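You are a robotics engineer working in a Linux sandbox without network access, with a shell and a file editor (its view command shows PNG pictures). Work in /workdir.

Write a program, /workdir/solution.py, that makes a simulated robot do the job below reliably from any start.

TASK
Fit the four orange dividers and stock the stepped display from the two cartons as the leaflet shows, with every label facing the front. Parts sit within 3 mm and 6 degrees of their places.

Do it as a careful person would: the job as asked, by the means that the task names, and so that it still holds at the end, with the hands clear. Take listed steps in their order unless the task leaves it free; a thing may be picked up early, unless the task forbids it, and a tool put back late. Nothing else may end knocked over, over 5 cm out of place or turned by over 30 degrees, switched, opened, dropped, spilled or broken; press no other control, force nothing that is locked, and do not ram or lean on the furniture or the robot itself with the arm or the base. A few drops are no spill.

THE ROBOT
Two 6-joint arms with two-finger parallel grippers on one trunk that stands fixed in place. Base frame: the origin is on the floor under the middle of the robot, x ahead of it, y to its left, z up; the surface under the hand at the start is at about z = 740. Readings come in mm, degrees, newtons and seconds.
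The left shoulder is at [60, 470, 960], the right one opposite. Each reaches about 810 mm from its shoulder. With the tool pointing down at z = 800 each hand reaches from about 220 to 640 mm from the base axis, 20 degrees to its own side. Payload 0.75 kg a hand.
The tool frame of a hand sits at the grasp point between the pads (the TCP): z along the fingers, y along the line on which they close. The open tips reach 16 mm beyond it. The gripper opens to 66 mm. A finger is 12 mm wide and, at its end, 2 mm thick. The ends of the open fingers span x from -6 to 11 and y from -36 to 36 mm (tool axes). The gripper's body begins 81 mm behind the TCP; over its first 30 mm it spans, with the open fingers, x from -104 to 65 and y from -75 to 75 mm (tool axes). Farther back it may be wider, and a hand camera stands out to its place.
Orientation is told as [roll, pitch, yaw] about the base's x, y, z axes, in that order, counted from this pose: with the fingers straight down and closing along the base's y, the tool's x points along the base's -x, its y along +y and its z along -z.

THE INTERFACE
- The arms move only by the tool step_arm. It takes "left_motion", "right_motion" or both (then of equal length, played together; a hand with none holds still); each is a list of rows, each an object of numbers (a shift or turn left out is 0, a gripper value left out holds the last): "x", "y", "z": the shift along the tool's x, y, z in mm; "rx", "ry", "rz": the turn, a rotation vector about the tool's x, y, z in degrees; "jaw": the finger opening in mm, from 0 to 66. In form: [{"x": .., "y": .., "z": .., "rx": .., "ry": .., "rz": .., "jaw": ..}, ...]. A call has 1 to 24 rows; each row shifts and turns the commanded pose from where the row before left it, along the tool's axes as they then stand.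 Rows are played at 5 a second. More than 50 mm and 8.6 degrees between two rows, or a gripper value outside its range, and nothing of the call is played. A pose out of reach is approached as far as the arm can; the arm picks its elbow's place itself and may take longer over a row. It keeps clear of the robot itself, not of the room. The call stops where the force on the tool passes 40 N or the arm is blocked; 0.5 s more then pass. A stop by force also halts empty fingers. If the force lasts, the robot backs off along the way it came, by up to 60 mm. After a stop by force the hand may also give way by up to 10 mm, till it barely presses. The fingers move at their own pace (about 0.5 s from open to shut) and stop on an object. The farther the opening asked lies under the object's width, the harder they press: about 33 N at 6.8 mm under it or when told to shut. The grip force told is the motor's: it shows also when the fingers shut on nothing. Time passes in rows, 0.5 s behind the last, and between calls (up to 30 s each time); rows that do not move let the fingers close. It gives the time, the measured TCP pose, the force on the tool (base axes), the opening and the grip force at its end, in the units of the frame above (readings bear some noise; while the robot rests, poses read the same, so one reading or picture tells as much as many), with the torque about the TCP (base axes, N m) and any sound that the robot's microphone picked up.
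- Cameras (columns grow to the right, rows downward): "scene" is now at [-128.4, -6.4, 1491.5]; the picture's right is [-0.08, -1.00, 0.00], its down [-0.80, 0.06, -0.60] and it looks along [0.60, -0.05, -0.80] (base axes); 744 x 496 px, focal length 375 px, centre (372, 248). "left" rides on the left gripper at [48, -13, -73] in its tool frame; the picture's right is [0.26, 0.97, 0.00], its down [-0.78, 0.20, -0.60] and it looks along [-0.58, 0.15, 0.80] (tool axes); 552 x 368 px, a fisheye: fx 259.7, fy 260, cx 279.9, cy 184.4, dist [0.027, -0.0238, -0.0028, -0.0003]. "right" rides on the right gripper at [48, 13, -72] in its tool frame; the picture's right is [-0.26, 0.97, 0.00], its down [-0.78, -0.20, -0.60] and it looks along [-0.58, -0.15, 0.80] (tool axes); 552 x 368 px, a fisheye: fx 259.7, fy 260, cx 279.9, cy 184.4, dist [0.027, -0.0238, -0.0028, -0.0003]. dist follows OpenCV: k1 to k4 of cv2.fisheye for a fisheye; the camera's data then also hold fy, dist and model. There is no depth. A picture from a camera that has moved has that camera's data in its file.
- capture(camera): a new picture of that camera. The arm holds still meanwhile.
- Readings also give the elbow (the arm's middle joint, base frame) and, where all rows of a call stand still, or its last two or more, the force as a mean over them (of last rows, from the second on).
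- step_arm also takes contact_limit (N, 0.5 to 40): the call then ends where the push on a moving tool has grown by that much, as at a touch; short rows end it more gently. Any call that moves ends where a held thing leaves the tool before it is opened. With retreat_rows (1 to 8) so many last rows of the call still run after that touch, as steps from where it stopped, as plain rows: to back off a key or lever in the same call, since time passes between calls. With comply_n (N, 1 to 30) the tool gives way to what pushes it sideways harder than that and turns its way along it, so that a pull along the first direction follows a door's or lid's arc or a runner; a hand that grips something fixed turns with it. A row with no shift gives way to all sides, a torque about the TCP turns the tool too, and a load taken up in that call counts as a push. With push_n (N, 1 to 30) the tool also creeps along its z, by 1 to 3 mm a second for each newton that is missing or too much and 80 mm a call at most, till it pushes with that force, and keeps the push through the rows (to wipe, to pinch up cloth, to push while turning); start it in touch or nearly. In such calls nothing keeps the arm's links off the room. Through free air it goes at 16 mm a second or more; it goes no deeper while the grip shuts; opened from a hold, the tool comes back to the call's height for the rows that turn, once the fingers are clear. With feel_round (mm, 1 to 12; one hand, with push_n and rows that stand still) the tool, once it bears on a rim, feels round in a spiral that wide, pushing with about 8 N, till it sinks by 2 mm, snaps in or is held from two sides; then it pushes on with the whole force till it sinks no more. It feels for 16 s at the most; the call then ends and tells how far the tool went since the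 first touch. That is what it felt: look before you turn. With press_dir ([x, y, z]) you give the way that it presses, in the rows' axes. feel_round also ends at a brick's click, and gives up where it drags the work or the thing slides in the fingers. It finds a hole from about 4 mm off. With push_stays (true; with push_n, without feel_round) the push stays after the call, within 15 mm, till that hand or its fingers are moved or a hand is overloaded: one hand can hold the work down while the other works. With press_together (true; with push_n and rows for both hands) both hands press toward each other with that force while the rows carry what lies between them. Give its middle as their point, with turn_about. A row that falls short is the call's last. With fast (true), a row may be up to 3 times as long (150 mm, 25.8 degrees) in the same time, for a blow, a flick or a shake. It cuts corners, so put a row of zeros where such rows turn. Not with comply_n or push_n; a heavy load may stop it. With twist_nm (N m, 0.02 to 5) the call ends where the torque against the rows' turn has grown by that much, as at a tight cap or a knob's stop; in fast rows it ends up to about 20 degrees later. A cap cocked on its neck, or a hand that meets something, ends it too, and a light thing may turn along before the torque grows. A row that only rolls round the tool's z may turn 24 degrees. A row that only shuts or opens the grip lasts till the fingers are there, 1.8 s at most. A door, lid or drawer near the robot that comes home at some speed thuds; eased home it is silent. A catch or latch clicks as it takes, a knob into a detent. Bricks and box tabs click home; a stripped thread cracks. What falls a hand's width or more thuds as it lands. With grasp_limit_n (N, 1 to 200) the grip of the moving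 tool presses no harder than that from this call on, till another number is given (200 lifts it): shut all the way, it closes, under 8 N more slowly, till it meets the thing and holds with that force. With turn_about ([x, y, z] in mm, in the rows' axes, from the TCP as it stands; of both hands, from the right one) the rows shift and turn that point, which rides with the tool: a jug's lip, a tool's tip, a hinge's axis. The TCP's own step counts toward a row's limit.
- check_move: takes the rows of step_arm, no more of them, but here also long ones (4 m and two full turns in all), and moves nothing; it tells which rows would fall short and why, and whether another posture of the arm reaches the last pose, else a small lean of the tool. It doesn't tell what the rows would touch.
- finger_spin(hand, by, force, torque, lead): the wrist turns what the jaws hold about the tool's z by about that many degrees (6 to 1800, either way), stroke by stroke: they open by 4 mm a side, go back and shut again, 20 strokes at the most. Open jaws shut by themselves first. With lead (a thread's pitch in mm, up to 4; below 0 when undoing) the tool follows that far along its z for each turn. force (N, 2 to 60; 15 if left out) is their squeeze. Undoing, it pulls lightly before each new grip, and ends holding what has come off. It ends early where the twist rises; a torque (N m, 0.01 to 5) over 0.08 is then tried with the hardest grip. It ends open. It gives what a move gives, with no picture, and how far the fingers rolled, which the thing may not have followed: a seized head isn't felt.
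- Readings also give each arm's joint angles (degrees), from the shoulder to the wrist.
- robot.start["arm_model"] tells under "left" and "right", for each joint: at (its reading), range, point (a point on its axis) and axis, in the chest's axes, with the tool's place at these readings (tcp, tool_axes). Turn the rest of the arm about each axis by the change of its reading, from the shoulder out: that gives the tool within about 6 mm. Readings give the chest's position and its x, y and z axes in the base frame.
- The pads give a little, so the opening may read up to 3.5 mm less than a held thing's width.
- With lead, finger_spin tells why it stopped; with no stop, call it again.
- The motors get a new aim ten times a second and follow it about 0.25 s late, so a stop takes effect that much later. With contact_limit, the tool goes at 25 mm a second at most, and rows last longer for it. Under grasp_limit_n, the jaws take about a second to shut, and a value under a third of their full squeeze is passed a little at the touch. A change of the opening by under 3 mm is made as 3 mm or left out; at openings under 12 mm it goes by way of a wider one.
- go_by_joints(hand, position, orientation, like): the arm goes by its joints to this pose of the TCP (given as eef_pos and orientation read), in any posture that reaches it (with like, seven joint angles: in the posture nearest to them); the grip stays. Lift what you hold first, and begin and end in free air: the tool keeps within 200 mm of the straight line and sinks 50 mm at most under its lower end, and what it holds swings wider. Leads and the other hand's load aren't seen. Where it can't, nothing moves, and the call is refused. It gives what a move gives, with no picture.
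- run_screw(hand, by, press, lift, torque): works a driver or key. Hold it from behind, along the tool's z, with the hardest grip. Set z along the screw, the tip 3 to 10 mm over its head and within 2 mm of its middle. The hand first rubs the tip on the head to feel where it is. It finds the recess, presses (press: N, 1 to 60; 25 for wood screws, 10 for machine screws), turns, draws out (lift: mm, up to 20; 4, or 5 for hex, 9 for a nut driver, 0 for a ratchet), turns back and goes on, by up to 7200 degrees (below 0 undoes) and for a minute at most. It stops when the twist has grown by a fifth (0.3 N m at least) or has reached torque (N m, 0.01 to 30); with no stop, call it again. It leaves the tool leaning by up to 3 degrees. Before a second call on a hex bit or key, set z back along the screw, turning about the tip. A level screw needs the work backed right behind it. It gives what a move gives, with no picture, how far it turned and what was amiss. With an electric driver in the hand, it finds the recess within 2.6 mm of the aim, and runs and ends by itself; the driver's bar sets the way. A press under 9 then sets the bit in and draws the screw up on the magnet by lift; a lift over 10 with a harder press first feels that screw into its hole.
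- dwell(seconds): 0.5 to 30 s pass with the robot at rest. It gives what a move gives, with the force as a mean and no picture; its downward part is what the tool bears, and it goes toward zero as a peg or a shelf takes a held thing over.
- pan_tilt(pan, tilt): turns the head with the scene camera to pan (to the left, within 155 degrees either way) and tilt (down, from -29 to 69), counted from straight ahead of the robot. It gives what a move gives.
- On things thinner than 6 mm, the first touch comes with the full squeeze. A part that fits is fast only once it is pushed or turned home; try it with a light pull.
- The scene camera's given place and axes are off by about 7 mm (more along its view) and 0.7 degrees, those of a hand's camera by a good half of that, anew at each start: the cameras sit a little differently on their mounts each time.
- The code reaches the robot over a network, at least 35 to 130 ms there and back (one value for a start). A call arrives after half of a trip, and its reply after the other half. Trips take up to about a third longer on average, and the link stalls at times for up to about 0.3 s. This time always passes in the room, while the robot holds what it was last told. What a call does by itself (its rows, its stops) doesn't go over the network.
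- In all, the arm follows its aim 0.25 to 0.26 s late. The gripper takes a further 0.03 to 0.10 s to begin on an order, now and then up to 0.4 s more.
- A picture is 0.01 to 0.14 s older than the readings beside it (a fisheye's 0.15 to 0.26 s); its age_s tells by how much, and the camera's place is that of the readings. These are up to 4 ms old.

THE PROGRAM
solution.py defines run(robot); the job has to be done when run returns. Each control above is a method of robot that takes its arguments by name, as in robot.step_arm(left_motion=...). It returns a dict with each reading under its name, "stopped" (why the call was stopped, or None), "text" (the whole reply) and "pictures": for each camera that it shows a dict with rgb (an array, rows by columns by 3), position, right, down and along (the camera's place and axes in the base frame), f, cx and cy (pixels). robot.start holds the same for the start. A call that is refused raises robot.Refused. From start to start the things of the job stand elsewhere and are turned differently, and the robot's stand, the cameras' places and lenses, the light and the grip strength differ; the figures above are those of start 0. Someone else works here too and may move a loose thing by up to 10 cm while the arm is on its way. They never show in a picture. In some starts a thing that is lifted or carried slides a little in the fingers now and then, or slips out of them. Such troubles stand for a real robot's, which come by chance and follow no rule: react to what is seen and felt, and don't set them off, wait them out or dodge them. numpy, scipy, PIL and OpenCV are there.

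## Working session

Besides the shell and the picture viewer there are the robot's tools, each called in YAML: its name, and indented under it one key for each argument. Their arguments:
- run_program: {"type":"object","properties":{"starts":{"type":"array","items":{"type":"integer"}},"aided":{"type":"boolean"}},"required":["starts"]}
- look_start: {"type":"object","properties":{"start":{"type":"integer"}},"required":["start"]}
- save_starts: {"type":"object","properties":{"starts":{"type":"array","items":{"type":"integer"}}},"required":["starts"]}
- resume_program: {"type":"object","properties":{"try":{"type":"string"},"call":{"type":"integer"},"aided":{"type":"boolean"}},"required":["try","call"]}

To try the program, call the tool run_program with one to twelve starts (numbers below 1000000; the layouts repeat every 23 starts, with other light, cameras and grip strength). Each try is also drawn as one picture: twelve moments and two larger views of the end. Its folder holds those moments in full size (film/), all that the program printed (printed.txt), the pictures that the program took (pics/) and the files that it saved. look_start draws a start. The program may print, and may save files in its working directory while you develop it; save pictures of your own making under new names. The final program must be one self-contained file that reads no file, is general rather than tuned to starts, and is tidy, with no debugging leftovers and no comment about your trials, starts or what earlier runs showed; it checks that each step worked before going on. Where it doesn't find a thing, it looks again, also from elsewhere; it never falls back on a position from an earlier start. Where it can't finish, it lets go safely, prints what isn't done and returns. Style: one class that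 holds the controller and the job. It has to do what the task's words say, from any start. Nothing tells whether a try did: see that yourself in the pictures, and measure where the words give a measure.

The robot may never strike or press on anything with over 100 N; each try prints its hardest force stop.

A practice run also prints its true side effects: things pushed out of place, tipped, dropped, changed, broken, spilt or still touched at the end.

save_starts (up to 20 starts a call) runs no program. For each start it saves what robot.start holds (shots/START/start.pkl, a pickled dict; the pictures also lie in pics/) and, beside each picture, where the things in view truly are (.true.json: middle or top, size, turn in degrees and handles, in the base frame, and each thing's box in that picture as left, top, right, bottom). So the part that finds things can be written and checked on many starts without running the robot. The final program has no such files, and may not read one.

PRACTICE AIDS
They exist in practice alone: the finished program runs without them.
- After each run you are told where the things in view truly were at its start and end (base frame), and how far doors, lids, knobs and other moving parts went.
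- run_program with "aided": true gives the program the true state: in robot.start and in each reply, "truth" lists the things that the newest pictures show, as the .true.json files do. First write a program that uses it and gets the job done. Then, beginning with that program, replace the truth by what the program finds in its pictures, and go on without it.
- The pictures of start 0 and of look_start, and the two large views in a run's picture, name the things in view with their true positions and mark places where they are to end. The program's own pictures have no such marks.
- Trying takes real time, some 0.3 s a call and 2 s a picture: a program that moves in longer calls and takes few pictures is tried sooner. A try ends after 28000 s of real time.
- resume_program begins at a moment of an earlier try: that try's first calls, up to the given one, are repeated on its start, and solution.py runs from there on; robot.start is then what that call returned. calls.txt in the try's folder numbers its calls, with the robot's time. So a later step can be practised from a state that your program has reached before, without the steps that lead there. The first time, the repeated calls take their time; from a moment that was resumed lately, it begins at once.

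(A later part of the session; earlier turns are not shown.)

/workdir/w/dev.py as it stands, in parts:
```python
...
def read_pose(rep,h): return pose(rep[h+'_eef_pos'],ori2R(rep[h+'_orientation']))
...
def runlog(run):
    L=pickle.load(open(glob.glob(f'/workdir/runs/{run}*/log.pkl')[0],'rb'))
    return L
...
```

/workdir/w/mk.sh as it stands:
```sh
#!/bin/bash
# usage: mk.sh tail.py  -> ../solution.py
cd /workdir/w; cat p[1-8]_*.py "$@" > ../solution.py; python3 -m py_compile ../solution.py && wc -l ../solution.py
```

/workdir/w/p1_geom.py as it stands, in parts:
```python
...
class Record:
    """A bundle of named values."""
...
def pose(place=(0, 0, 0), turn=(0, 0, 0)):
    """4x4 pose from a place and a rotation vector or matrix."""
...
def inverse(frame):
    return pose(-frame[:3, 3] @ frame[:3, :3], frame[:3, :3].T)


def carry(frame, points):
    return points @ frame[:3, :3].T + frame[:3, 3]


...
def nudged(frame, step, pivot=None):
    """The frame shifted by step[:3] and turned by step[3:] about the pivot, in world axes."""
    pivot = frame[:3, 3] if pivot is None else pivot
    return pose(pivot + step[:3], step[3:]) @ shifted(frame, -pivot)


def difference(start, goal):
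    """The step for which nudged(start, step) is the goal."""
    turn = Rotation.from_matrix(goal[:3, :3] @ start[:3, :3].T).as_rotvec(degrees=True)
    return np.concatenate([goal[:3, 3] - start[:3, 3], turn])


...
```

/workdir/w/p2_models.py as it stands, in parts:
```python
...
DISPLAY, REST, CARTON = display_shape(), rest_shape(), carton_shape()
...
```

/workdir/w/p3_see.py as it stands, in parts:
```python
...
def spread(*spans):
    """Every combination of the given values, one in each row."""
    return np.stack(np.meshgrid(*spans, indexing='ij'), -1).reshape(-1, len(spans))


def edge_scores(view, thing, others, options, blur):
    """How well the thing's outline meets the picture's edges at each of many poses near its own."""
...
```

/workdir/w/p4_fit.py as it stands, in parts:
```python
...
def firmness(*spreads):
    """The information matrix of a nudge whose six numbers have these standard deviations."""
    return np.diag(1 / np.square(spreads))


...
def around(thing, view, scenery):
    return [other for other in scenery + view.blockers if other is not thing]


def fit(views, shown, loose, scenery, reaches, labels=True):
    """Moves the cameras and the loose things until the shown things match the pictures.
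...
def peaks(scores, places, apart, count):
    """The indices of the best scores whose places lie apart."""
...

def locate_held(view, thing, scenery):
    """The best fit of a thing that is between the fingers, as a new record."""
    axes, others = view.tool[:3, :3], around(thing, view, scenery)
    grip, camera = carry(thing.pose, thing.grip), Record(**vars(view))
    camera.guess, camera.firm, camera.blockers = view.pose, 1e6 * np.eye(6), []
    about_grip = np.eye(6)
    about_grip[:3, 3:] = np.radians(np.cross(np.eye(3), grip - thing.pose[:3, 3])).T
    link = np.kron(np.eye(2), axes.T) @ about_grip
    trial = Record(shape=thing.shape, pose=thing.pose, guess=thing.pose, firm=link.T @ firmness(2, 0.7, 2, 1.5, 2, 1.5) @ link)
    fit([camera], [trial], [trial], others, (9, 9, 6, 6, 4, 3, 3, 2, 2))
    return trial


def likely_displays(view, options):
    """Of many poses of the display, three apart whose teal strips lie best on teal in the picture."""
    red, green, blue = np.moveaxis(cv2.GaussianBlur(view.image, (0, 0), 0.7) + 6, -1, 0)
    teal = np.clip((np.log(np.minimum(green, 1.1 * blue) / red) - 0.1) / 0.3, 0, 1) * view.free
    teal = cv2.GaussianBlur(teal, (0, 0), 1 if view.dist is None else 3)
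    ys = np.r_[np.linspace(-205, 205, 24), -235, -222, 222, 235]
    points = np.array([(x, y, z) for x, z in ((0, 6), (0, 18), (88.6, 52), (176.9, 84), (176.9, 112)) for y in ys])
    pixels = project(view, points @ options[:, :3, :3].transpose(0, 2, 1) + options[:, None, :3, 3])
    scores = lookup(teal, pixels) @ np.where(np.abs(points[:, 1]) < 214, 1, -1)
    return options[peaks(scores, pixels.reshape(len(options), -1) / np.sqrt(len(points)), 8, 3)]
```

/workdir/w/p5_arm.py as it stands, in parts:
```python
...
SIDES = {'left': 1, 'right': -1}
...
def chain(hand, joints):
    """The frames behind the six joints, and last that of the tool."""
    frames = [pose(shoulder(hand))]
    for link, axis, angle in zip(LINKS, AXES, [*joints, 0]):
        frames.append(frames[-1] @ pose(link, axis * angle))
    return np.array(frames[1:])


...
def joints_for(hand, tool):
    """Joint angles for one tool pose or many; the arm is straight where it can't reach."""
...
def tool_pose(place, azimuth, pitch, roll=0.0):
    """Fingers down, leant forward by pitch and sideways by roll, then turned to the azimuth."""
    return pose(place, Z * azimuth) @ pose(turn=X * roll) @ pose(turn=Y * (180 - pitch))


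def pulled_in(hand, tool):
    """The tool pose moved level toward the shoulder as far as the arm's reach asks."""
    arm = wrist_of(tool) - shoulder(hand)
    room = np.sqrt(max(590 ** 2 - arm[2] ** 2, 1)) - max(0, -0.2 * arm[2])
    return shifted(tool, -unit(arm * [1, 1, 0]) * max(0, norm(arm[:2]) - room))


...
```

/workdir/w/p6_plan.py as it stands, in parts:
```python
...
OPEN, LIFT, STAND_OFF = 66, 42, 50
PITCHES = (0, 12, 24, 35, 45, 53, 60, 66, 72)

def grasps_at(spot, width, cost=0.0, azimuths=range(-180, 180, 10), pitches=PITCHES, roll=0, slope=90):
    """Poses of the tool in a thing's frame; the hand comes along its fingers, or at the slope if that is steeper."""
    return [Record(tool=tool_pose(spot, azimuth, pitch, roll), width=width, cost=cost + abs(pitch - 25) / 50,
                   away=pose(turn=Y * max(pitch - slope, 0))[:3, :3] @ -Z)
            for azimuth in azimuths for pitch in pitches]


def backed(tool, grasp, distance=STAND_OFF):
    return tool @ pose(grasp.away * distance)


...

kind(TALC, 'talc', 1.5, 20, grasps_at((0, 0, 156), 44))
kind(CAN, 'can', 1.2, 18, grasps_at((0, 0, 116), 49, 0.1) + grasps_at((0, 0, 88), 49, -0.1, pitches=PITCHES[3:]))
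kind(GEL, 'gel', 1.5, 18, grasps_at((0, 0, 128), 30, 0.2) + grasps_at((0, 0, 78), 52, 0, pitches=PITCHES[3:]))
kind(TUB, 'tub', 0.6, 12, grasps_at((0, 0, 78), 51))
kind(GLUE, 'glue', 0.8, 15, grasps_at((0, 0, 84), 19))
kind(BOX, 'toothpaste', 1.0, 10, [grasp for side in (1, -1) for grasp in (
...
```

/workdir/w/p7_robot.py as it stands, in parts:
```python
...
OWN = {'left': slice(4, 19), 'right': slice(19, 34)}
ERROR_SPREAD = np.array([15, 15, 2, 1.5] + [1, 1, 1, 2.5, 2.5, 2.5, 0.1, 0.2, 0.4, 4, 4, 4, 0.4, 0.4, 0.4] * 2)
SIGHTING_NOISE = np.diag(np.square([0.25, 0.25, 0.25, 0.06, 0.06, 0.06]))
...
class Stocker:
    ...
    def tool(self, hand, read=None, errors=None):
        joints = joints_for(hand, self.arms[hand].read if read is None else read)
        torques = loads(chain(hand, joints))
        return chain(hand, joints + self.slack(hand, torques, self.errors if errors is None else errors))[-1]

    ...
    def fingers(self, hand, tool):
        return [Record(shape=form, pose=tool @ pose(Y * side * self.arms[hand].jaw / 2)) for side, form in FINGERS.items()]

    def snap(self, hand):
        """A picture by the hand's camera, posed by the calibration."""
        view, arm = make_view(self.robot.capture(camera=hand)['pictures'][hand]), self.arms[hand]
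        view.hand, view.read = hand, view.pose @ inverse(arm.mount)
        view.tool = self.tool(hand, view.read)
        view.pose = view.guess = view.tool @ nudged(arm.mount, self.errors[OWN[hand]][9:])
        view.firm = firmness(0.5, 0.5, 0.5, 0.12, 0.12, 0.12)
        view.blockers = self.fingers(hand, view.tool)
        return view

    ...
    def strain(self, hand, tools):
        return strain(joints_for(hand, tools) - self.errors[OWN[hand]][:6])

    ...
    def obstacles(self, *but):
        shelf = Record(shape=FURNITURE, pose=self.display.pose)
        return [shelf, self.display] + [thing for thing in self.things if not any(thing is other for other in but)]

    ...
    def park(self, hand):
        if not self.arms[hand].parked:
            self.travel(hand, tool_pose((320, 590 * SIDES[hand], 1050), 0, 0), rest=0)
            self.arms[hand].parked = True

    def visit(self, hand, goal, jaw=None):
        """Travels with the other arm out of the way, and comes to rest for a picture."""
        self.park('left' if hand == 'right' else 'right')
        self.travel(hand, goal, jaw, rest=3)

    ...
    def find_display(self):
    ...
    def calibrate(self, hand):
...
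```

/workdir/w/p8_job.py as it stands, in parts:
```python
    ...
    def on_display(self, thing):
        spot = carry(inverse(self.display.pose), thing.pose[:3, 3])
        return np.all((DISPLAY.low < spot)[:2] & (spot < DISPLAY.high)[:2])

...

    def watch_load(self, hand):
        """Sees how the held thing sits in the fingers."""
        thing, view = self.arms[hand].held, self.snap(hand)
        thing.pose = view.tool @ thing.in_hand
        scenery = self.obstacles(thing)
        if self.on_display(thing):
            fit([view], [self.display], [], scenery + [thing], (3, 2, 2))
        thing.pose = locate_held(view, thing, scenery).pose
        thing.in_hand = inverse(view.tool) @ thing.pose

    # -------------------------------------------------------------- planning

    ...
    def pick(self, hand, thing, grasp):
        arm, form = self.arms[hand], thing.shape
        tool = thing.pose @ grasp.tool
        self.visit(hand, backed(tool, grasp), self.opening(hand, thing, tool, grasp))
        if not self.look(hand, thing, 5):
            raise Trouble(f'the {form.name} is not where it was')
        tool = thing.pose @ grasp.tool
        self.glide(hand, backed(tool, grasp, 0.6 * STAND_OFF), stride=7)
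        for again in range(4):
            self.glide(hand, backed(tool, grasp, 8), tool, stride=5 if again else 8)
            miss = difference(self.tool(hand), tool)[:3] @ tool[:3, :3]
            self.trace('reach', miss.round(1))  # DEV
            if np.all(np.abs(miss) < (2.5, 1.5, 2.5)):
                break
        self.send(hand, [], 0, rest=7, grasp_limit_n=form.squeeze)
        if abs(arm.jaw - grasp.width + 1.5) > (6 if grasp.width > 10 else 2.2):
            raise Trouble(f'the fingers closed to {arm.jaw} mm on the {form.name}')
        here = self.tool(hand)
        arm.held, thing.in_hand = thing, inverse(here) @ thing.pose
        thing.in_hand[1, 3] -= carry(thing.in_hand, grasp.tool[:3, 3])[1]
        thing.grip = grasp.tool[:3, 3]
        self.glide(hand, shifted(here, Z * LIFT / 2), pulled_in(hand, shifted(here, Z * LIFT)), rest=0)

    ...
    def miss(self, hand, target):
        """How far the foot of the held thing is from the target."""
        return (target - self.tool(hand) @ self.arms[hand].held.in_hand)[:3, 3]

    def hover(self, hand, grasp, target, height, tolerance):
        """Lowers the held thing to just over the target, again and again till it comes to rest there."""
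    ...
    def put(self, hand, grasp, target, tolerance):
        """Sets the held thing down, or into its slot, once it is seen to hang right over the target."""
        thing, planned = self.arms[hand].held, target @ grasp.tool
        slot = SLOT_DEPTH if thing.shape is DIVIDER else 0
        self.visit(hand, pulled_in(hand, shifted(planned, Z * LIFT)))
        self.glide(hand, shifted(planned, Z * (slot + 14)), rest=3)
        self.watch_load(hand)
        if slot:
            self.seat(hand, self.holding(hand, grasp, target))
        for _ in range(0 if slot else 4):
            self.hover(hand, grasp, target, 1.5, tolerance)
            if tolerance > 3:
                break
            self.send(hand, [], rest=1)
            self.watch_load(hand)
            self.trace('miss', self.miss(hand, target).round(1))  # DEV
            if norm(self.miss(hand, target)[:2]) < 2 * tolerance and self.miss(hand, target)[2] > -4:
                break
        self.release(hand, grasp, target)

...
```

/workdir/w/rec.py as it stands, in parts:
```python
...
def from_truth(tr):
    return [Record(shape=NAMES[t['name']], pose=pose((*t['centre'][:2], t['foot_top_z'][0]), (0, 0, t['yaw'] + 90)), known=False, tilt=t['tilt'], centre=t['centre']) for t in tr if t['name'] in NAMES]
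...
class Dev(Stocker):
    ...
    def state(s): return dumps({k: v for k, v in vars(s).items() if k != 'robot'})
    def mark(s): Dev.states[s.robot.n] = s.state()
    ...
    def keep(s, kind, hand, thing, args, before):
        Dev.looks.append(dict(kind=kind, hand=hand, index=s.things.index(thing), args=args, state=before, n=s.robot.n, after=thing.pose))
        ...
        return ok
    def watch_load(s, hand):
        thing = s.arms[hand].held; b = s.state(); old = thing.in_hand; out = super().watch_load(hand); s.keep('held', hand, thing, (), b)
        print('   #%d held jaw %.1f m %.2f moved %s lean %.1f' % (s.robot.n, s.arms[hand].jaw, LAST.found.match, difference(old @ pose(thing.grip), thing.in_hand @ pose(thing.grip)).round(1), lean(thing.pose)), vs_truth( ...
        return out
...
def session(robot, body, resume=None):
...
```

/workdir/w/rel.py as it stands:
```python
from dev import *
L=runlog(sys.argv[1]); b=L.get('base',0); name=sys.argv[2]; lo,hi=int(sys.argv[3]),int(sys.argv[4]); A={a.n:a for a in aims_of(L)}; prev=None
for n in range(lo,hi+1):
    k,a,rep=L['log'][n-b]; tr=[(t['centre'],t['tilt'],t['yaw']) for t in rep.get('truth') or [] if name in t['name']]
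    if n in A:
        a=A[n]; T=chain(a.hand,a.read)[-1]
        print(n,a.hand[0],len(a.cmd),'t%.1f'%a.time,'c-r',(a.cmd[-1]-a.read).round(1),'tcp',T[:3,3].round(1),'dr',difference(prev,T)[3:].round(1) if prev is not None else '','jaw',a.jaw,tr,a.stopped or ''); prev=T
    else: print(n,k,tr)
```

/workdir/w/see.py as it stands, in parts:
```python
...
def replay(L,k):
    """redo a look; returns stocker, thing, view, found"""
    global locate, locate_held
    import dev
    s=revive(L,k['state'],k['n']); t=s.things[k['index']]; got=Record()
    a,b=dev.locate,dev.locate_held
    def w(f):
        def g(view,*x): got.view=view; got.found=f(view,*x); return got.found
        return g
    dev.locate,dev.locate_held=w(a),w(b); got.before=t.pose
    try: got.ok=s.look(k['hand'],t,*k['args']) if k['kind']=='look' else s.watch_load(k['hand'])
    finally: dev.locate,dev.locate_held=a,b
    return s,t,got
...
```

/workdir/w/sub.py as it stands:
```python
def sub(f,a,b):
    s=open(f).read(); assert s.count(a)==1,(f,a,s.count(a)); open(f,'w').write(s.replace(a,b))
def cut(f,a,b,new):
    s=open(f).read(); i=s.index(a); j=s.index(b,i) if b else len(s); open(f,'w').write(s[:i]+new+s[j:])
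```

```bash
cd /workdir/w; export OMP_NUM_THREADS=1 OPENBLAS_NUM_THREADS=1; python3 - <<'E'
from dev import *
D={h:[] for h in SIDES}
for run in ('013','014'):
  L=runlog(run); last=None
  for n,(k,a,rep) in enumerate(L['log']):
    if k=='step_arm': last=rep
    if k=='capture' and a['camera']!='scene' and last:
        h=a['camera']; p=rep['pictures'][h]; R=read_pose(last,h); D[h].append((R,np.array(p['position'])))
for h,d in D.items():
    A=np.vstack([np.c_[np.eye(3),R[:3,:3]] for R,c in d]); b=np.concatenate([c-R[:3,3] for R,c in d]); x=np.linalg.lstsq(A,b,rcond=None)[0]
    print(h,'base offset',x[:3],'mount',x[3:],'rms',(A@x-b).reshape(-1,3).std(0))
L=runlog('013'); print(L['log'][0][2]['text'][:1500])
E
```

```text
left base offset [ 1.03  0.62 -0.71] mount [ 48.37 -12.76 -72.4 ] rms [0.15 0.15 0.17]
right base offset [ 0.33  0.86 -0.72] mount [ 48.26  12.8  -72.47] rms [0.16 0.15 0.17]
time: 0.0
left_eef_pos: [282.5, 55.1, 1065.4]
left_orientation: [0.7, 0.5, -0.3]
left_wrist_force: [0.3, -0.1, 0.1]
left_wrist_torque: [0.02, 0.01, 0.0]
left_grip_width: 65.9
left_finger_force: 0.0
left_joint angles: [61.7, 24.7, 0.0, 54.3, 0.2, 101.9, 61.4]
left_elbow: [145.1, 312.0, 1208.0]
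right_eef_pos: [404.5, -207.5, 1003.3]
right_orientation: [-0.6, 0.8, 0.2]
right_wrist_force: [-0.2, 0.6, 0.9]
right_wrist_torque: [-0.01, 0.02, -0.01]
right_grip_width: 65.9
right_finger_force: 0.1
right_joint angles: [37.3, 15.7, 0.0, 80.0, 0.0, 85.3, 37.0]
right_elbow: [170.0, -386.0, 1233.1]
chest position: [0.2, -0.1, 959.9]
chest axes: [[1.0, -0.0002, 0.0], [0.0002, 1.0, 0.0], [0.0, 0.0, 1.0]]
head pan, tilt: [-4.6, 53.1]
```

```bash
cd /workdir/w; export OMP_NUM_THREADS=1 OPENBLAS_NUM_THREADS=1; python3 - <<'E'
from dev import *
for run in ('013','008_start14','008_start5'):
  L=runlog(run)
  for h in SIDES:
    d=[]
    for k,a,rep in L['log']:
        if k=='step_arm':
            q=np.array(rep[h+'_joint angles'])[[0,1,3,4,5,6]]*([-1,1,1,-1,1,-1] if h=='left' else 1); d.append(difference(read_pose(rep,h),chain(h,q)[-1]))
    print(run,h,'fk-read',np.mean(d,0),np.std(d,0))
    last=None; D=[]
    for k,a,rep in L['log']:
        if k=='step_arm': last=rep
        if k=='capture' and a['camera']==h and last: D.append((read_pose(last,h),np.array(rep['pictures'][h]['position'])))
    A=np.vstack([np.c_[np.eye(3),R[:3,:3]] for R,c in D]); b=np.concatenate([c-R[:3,3] for R,c in D]); x=np.linalg.lstsq(A,b,rcond=None)[0]
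    print('   ',len(D),'base offset',x[:3],'mount',x[3:],'rms',(A@x-b).reshape(-1,3).std(0))
E
```

```text
013 left fk-read [ 0.24  0.02 -0.15  0.01  0.05 -0.05] [0.24 0.33 0.39 0.06 0.06 0.06]
    29 base offset [ 0.98  0.68 -0.64] mount [ 48.37 -12.82 -72.33] rms [0.15 0.16 0.16]
013 right fk-read [ 0.29  0.03 -0.17 -0.01  0.03  0.03] [0.22 0.32 0.37 0.05 0.06 0.05]
    35 base offset [ 0.33  0.87 -0.72] mount [ 48.28  12.82 -72.47] rms [0.18 0.16 0.18]
008_start14 left fk-read nan nan
numpy/_core/fromnumeric.py:3860: RuntimeWarning: Mean of empty slice.
  return _methods._mean(a, axis=axis, dtype=dtype,
numpy/_core/_methods.py:144: RuntimeWarning: invalid value encountered in scalar divide
  ret = ret.dtype.type(ret / rcount)
numpy/_core/_methods.py:222: RuntimeWarning: Degrees of freedom <= 0 for slice
  ret = _var(a, axis=axis, dtype=dtype, out=out, ddof=ddof,
numpy/_core/_methods.py:180: RuntimeWarning: invalid value encountered in divide
  arrmean = um.true_divide(arrmean, div, out=arrmean,
numpy/_core/_methods.py:214: RuntimeWarning: invalid value encountered in scalar divide
  ret = ret.dtype.type(ret / rcount)
Traceback (most recent call last):
  File "<stdin>", line 14, in <module>
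ValueError: need at least one array to concatenate
```

```bash
cd /workdir/w
python3 - <<'E'
from sub import *
sub('p7_robot.py',"view.hand, view.read = hand, view.pose @ inverse(arm.mount)\n        view.tool = self.tool(hand, view.read)","view.read, view.tool = arm.read, self.tool(hand)")
sub('p7_robot.py',"ERROR_SPREAD = np.array([15, 15, 2, 1.5] + [1, 1, 1, 2.5, 2.5, 2.5, 0.1, 0.2, 0.4, 4, 4, 4, 0.4, 0.4, 0.4] * 2)","ERROR_SPREAD = np.array([15, 15, 2, 1.5] + [1, 1, 1, 2.5, 2.5, 2.5, 0.1, 0.2, 0.4, 4, 4, 4, 0.4, 0.4, 0.4] * 2)")
cut('p6_plan.py','def grasps_at','def backed','''def grasps_at(spot, width, cost=0.0, azimuths=range(-180, 180, 10), pitches=PITCHES, roll=0, slope=90, short=0):
    """Poses of the tool in a thing's frame, aimed at the spot and short of it by so much.

    The hand comes along its fingers, or at the slope if that is steeper.
    """
    return [Record(tool=tool_pose(spot, azimuth, pitch, roll) @ pose(-short * Z), spot=np.array(spot, float), width=width,
                   cost=cost + abs(pitch - 25) / 50, away=pose(turn=Y * max(pitch - slope, 0))[:3, :3] @ -Z)
            for azimuth in azimuths for pitch in pitches]


''')
sub('p6_plan.py',"grasps_at((0, 0, 156), 44))","grasps_at((0, 0, 157), 44, short=6))")
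sub('p6_plan.py',"grasps_at((0, 0, 128), 30, 0.2)","grasps_at((0, 0, 128), 30, 0.2, short=6)")
sub('p6_plan.py',"grasps_at((0, 0, 78), 51))","grasps_at((0, 0, 79), 51, short=7))")
sub('p6_plan.py',"grasps_at((0, 0, 84), 19))","grasps_at((0, 0, 86), 19, short=11))")
cut('p4_fit.py','def locate_held','def likely_displays','''def locate_held(view, thing, scenery, expected=0.0):
    """The best fit of a thing between the fingers, as a new record; sought widely if it matches less than expected."""
    axes, others = view.tool[:3, :3], around(thing, view, scenery)
    grip, camera = carry(thing.pose, thing.grasp.spot), Record(**vars(view))
    camera.guess, camera.firm, camera.blockers = view.pose, 1e6 * np.eye(6), []

    def settled(start, reaches):
        about_grip = np.eye(6)
        about_grip[:3, 3:] = np.radians(np.cross(np.eye(3), grip - start[:3, 3])).T
        link = np.kron(np.eye(2), axes.T) @ about_grip
        trial = Record(shape=thing.shape, pose=start, guess=start, firm=link.T @ firmness(2, 0.7, 2, 2, 2, 1.5) @ link)
        fit([camera], [trial], [trial], others, reaches)
        return trial

    trials = [settled(thing.pose, (9, 9, 6, 6, 4, 3, 3, 2, 2))]
    if trials[0].match < 0.75 * expected:
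        slides = spread(range(-18, 19, 3), [0], range(-18, 19, 3), [0], range(-24, 25, 4), [0])
        options = np.array([nudged(thing.pose, (slide.reshape(2, 3) @ axes.T).ravel(), grip) for slide in slides])
        for index in peaks(edge_scores(view, thing, others, options, 4), slides, 7, 4):
            trials.append(settled(options[index], (9, 9, 6, 6, 4, 3, 3, 2, 2)))
    return max(trials, key=lambda trial: trial.match)


''')
cut('p8_job.py','    def watch_load','    # -------------------------------------------------------------- planning','''    def watch_load(self, hand, standing=False):
        """Sees how the held thing sits in the fingers.

        Its swing about the grip is hard to see, so that is measured against a picture in which it still stands.
        """
        thing, view = self.arms[hand].held, self.snap(hand)
        thing.pose = view.tool @ thing.in_hand
        scenery = self.obstacles(thing)
        if self.on_display(thing):
            fit([view], [self.display], [], scenery + [thing], (3, 2, 2))
        if standing:
            seen, axis = locate_held(view, thing, scenery), view.tool[:3, 1]
            swing = axis * (difference(seen.pose, thing.pose)[3:] @ axis)
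            thing.skew = inverse(seen.pose) @ nudged(seen.pose, np.r_[0, 0, 0, swing], carry(seen.pose, thing.grasp.spot))
            thing.expected = seen.match
        else:
            thing.pose = thing.pose @ inverse(thing.skew)
            seen = locate_held(view, thing, scenery, thing.expected)
        thing.pose = seen.pose @ thing.skew
        thing.in_hand = inverse(view.tool) @ thing.pose

''')
sub('p8_job.py',"""        thing.in_hand[1, 3] -= carry(thing.in_hand, grasp.tool[:3, 3])[1]
        thing.grip = grasp.tool[:3, 3]
""","""        thing.in_hand[1, 3] -= carry(thing.in_hand, grasp.spot)[1]
        thing.grasp = grasp
        self.watch_load(hand, standing=True)
""")
sub('p8_job.py',"self.hover(hand, grasp, target, 1.5, tolerance)","self.hover(hand, grasp, target, 2, tolerance)")
sub('p8_job.py',"and self.miss(hand, target)[2] > -4:","and self.miss(hand, target)[2] > -4.5:")
sub('rec.py',"""    def watch_load(s, hand):
        thing = s.arms[hand].held; b = s.state(); old = thing.in_hand; out = super().watch_load(hand); s.keep('held', hand, thing, (), b)""","""    def watch_load(s, hand, standing=False):
        thing = s.arms[hand].held; b = s.state(); old = thing.in_hand; out = super().watch_load(hand, standing); s.keep('held', hand, thing, (standing,), b)
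        if standing: print('      skew', difference(np.eye(4), thing.skew)[3:].round(1), end='')""")
sub('rec.py',"difference(old @ pose(thing.grip), thing.in_hand @ pose(thing.grip))","difference(old @ pose(thing.grasp.spot), thing.in_hand @ pose(thing.grasp.spot))")
sub('see.py',"s.watch_load(k['hand'])","s.watch_load(k['hand'],*k['args'])")
E
cat > e8.py <<'E'
import sys
def body(r, s):
    for h in SIDES: s.park(h)
    print('display', s.find_display(), s.display.pose[:3, 3]); s.things = [t for t in from_truth(r.truth) if t.shape is not CARTON]; print(len(s.things))
    for h in SIDES: s.calibrate(h)
    print('errors', s.errors, s.display.pose[:3, 3]); s.mark(); r.capture(camera='scene')
    for h, side in SIDES.items():
        for x, y, z, az, p in ((380, 400, 1130, 0, -15), (360, 130, 1130, -20, -15), (500, 400, 1130, -20, -10)):
            s.visit(h, pulled_in(h, tool_pose((x, y * side, z), az * side, p)), OPEN); s.mark(); s.snap(h)
def run(robot): session(robot, body)
E
./mk.sh rec.py e8.py; export OMP_NUM_THREADS=1; python3 - <<'E'
from dev import *
for x, y, z, az, p in ((380, 400, 1130, 0, -15), (360, 130, 1130, -20, -15), (500, 400, 1130, -20, -10)):
    T=tool_pose((x,y,z),az,p); print(joints_for('left',T), strain(joints_for('left',T)), pulled_in('left',T)[:3,3])
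E
```

```text
1462 ../solution.py
[-10.66   5.1   71.51  -3.11 118.11 -11.78] 0.8350696324648216 [ 380.  400. 1130.]
[-45.74  42.68  11.31  -9.9  139.15 -32.49] inf [ 336.03  154.59 1130.  ]
[ -9.83  36.51  20.95   2.38 132.36  11.62] inf [ 482.77  402.99 1130.  ]
```

```bash
cd /workdir/w; export OMP_NUM_THREADS=1; python3 - <<'E'
from dev import *
for x, y, z, az, p in ((400, 420, 1020, 0, -8), (350, 170, 1010, -35, -8), (460, 270, 1010, 40, 0),(520,480,1010,-40,0)):
    T=tool_pose((x,y,z),az,p); print(joints_for('left',T), strain(joints_for('left',T)), pulled_in('left',T)[:3,3])
E
sed -i 's/((380, 400, 1130, 0, -15), (360, 130, 1130, -20, -15), (500, 400, 1130, -20, -10))/((400, 420, 1020, 0, -8), (350, 170, 1010, -35, -8), (460, 270, 1010, 40, 0), (520, 480, 1010, -40, 0))/' e8.py; ./mk.sh rec.py e8.py
```

```text
[-7.74  2.64 94.84 -1.07 90.45 -7.68] 0.05782600721363271 [ 400.  420. 1020.]
[-45.29  17.05  77.03  -1.43  93.79 -10.29] 0.07846643927870593 [ 350.  170. 1010.]
[-26.57  17.57  75.89   0.    86.54 -66.57] 0.042771163924468676 [ 460.  270. 1010.]
[ 1.25 20.29 71.77 -0.   87.94 41.25] 0.04715851536774117 [ 520.  480. 1010.]
1462 ../solution.py
```

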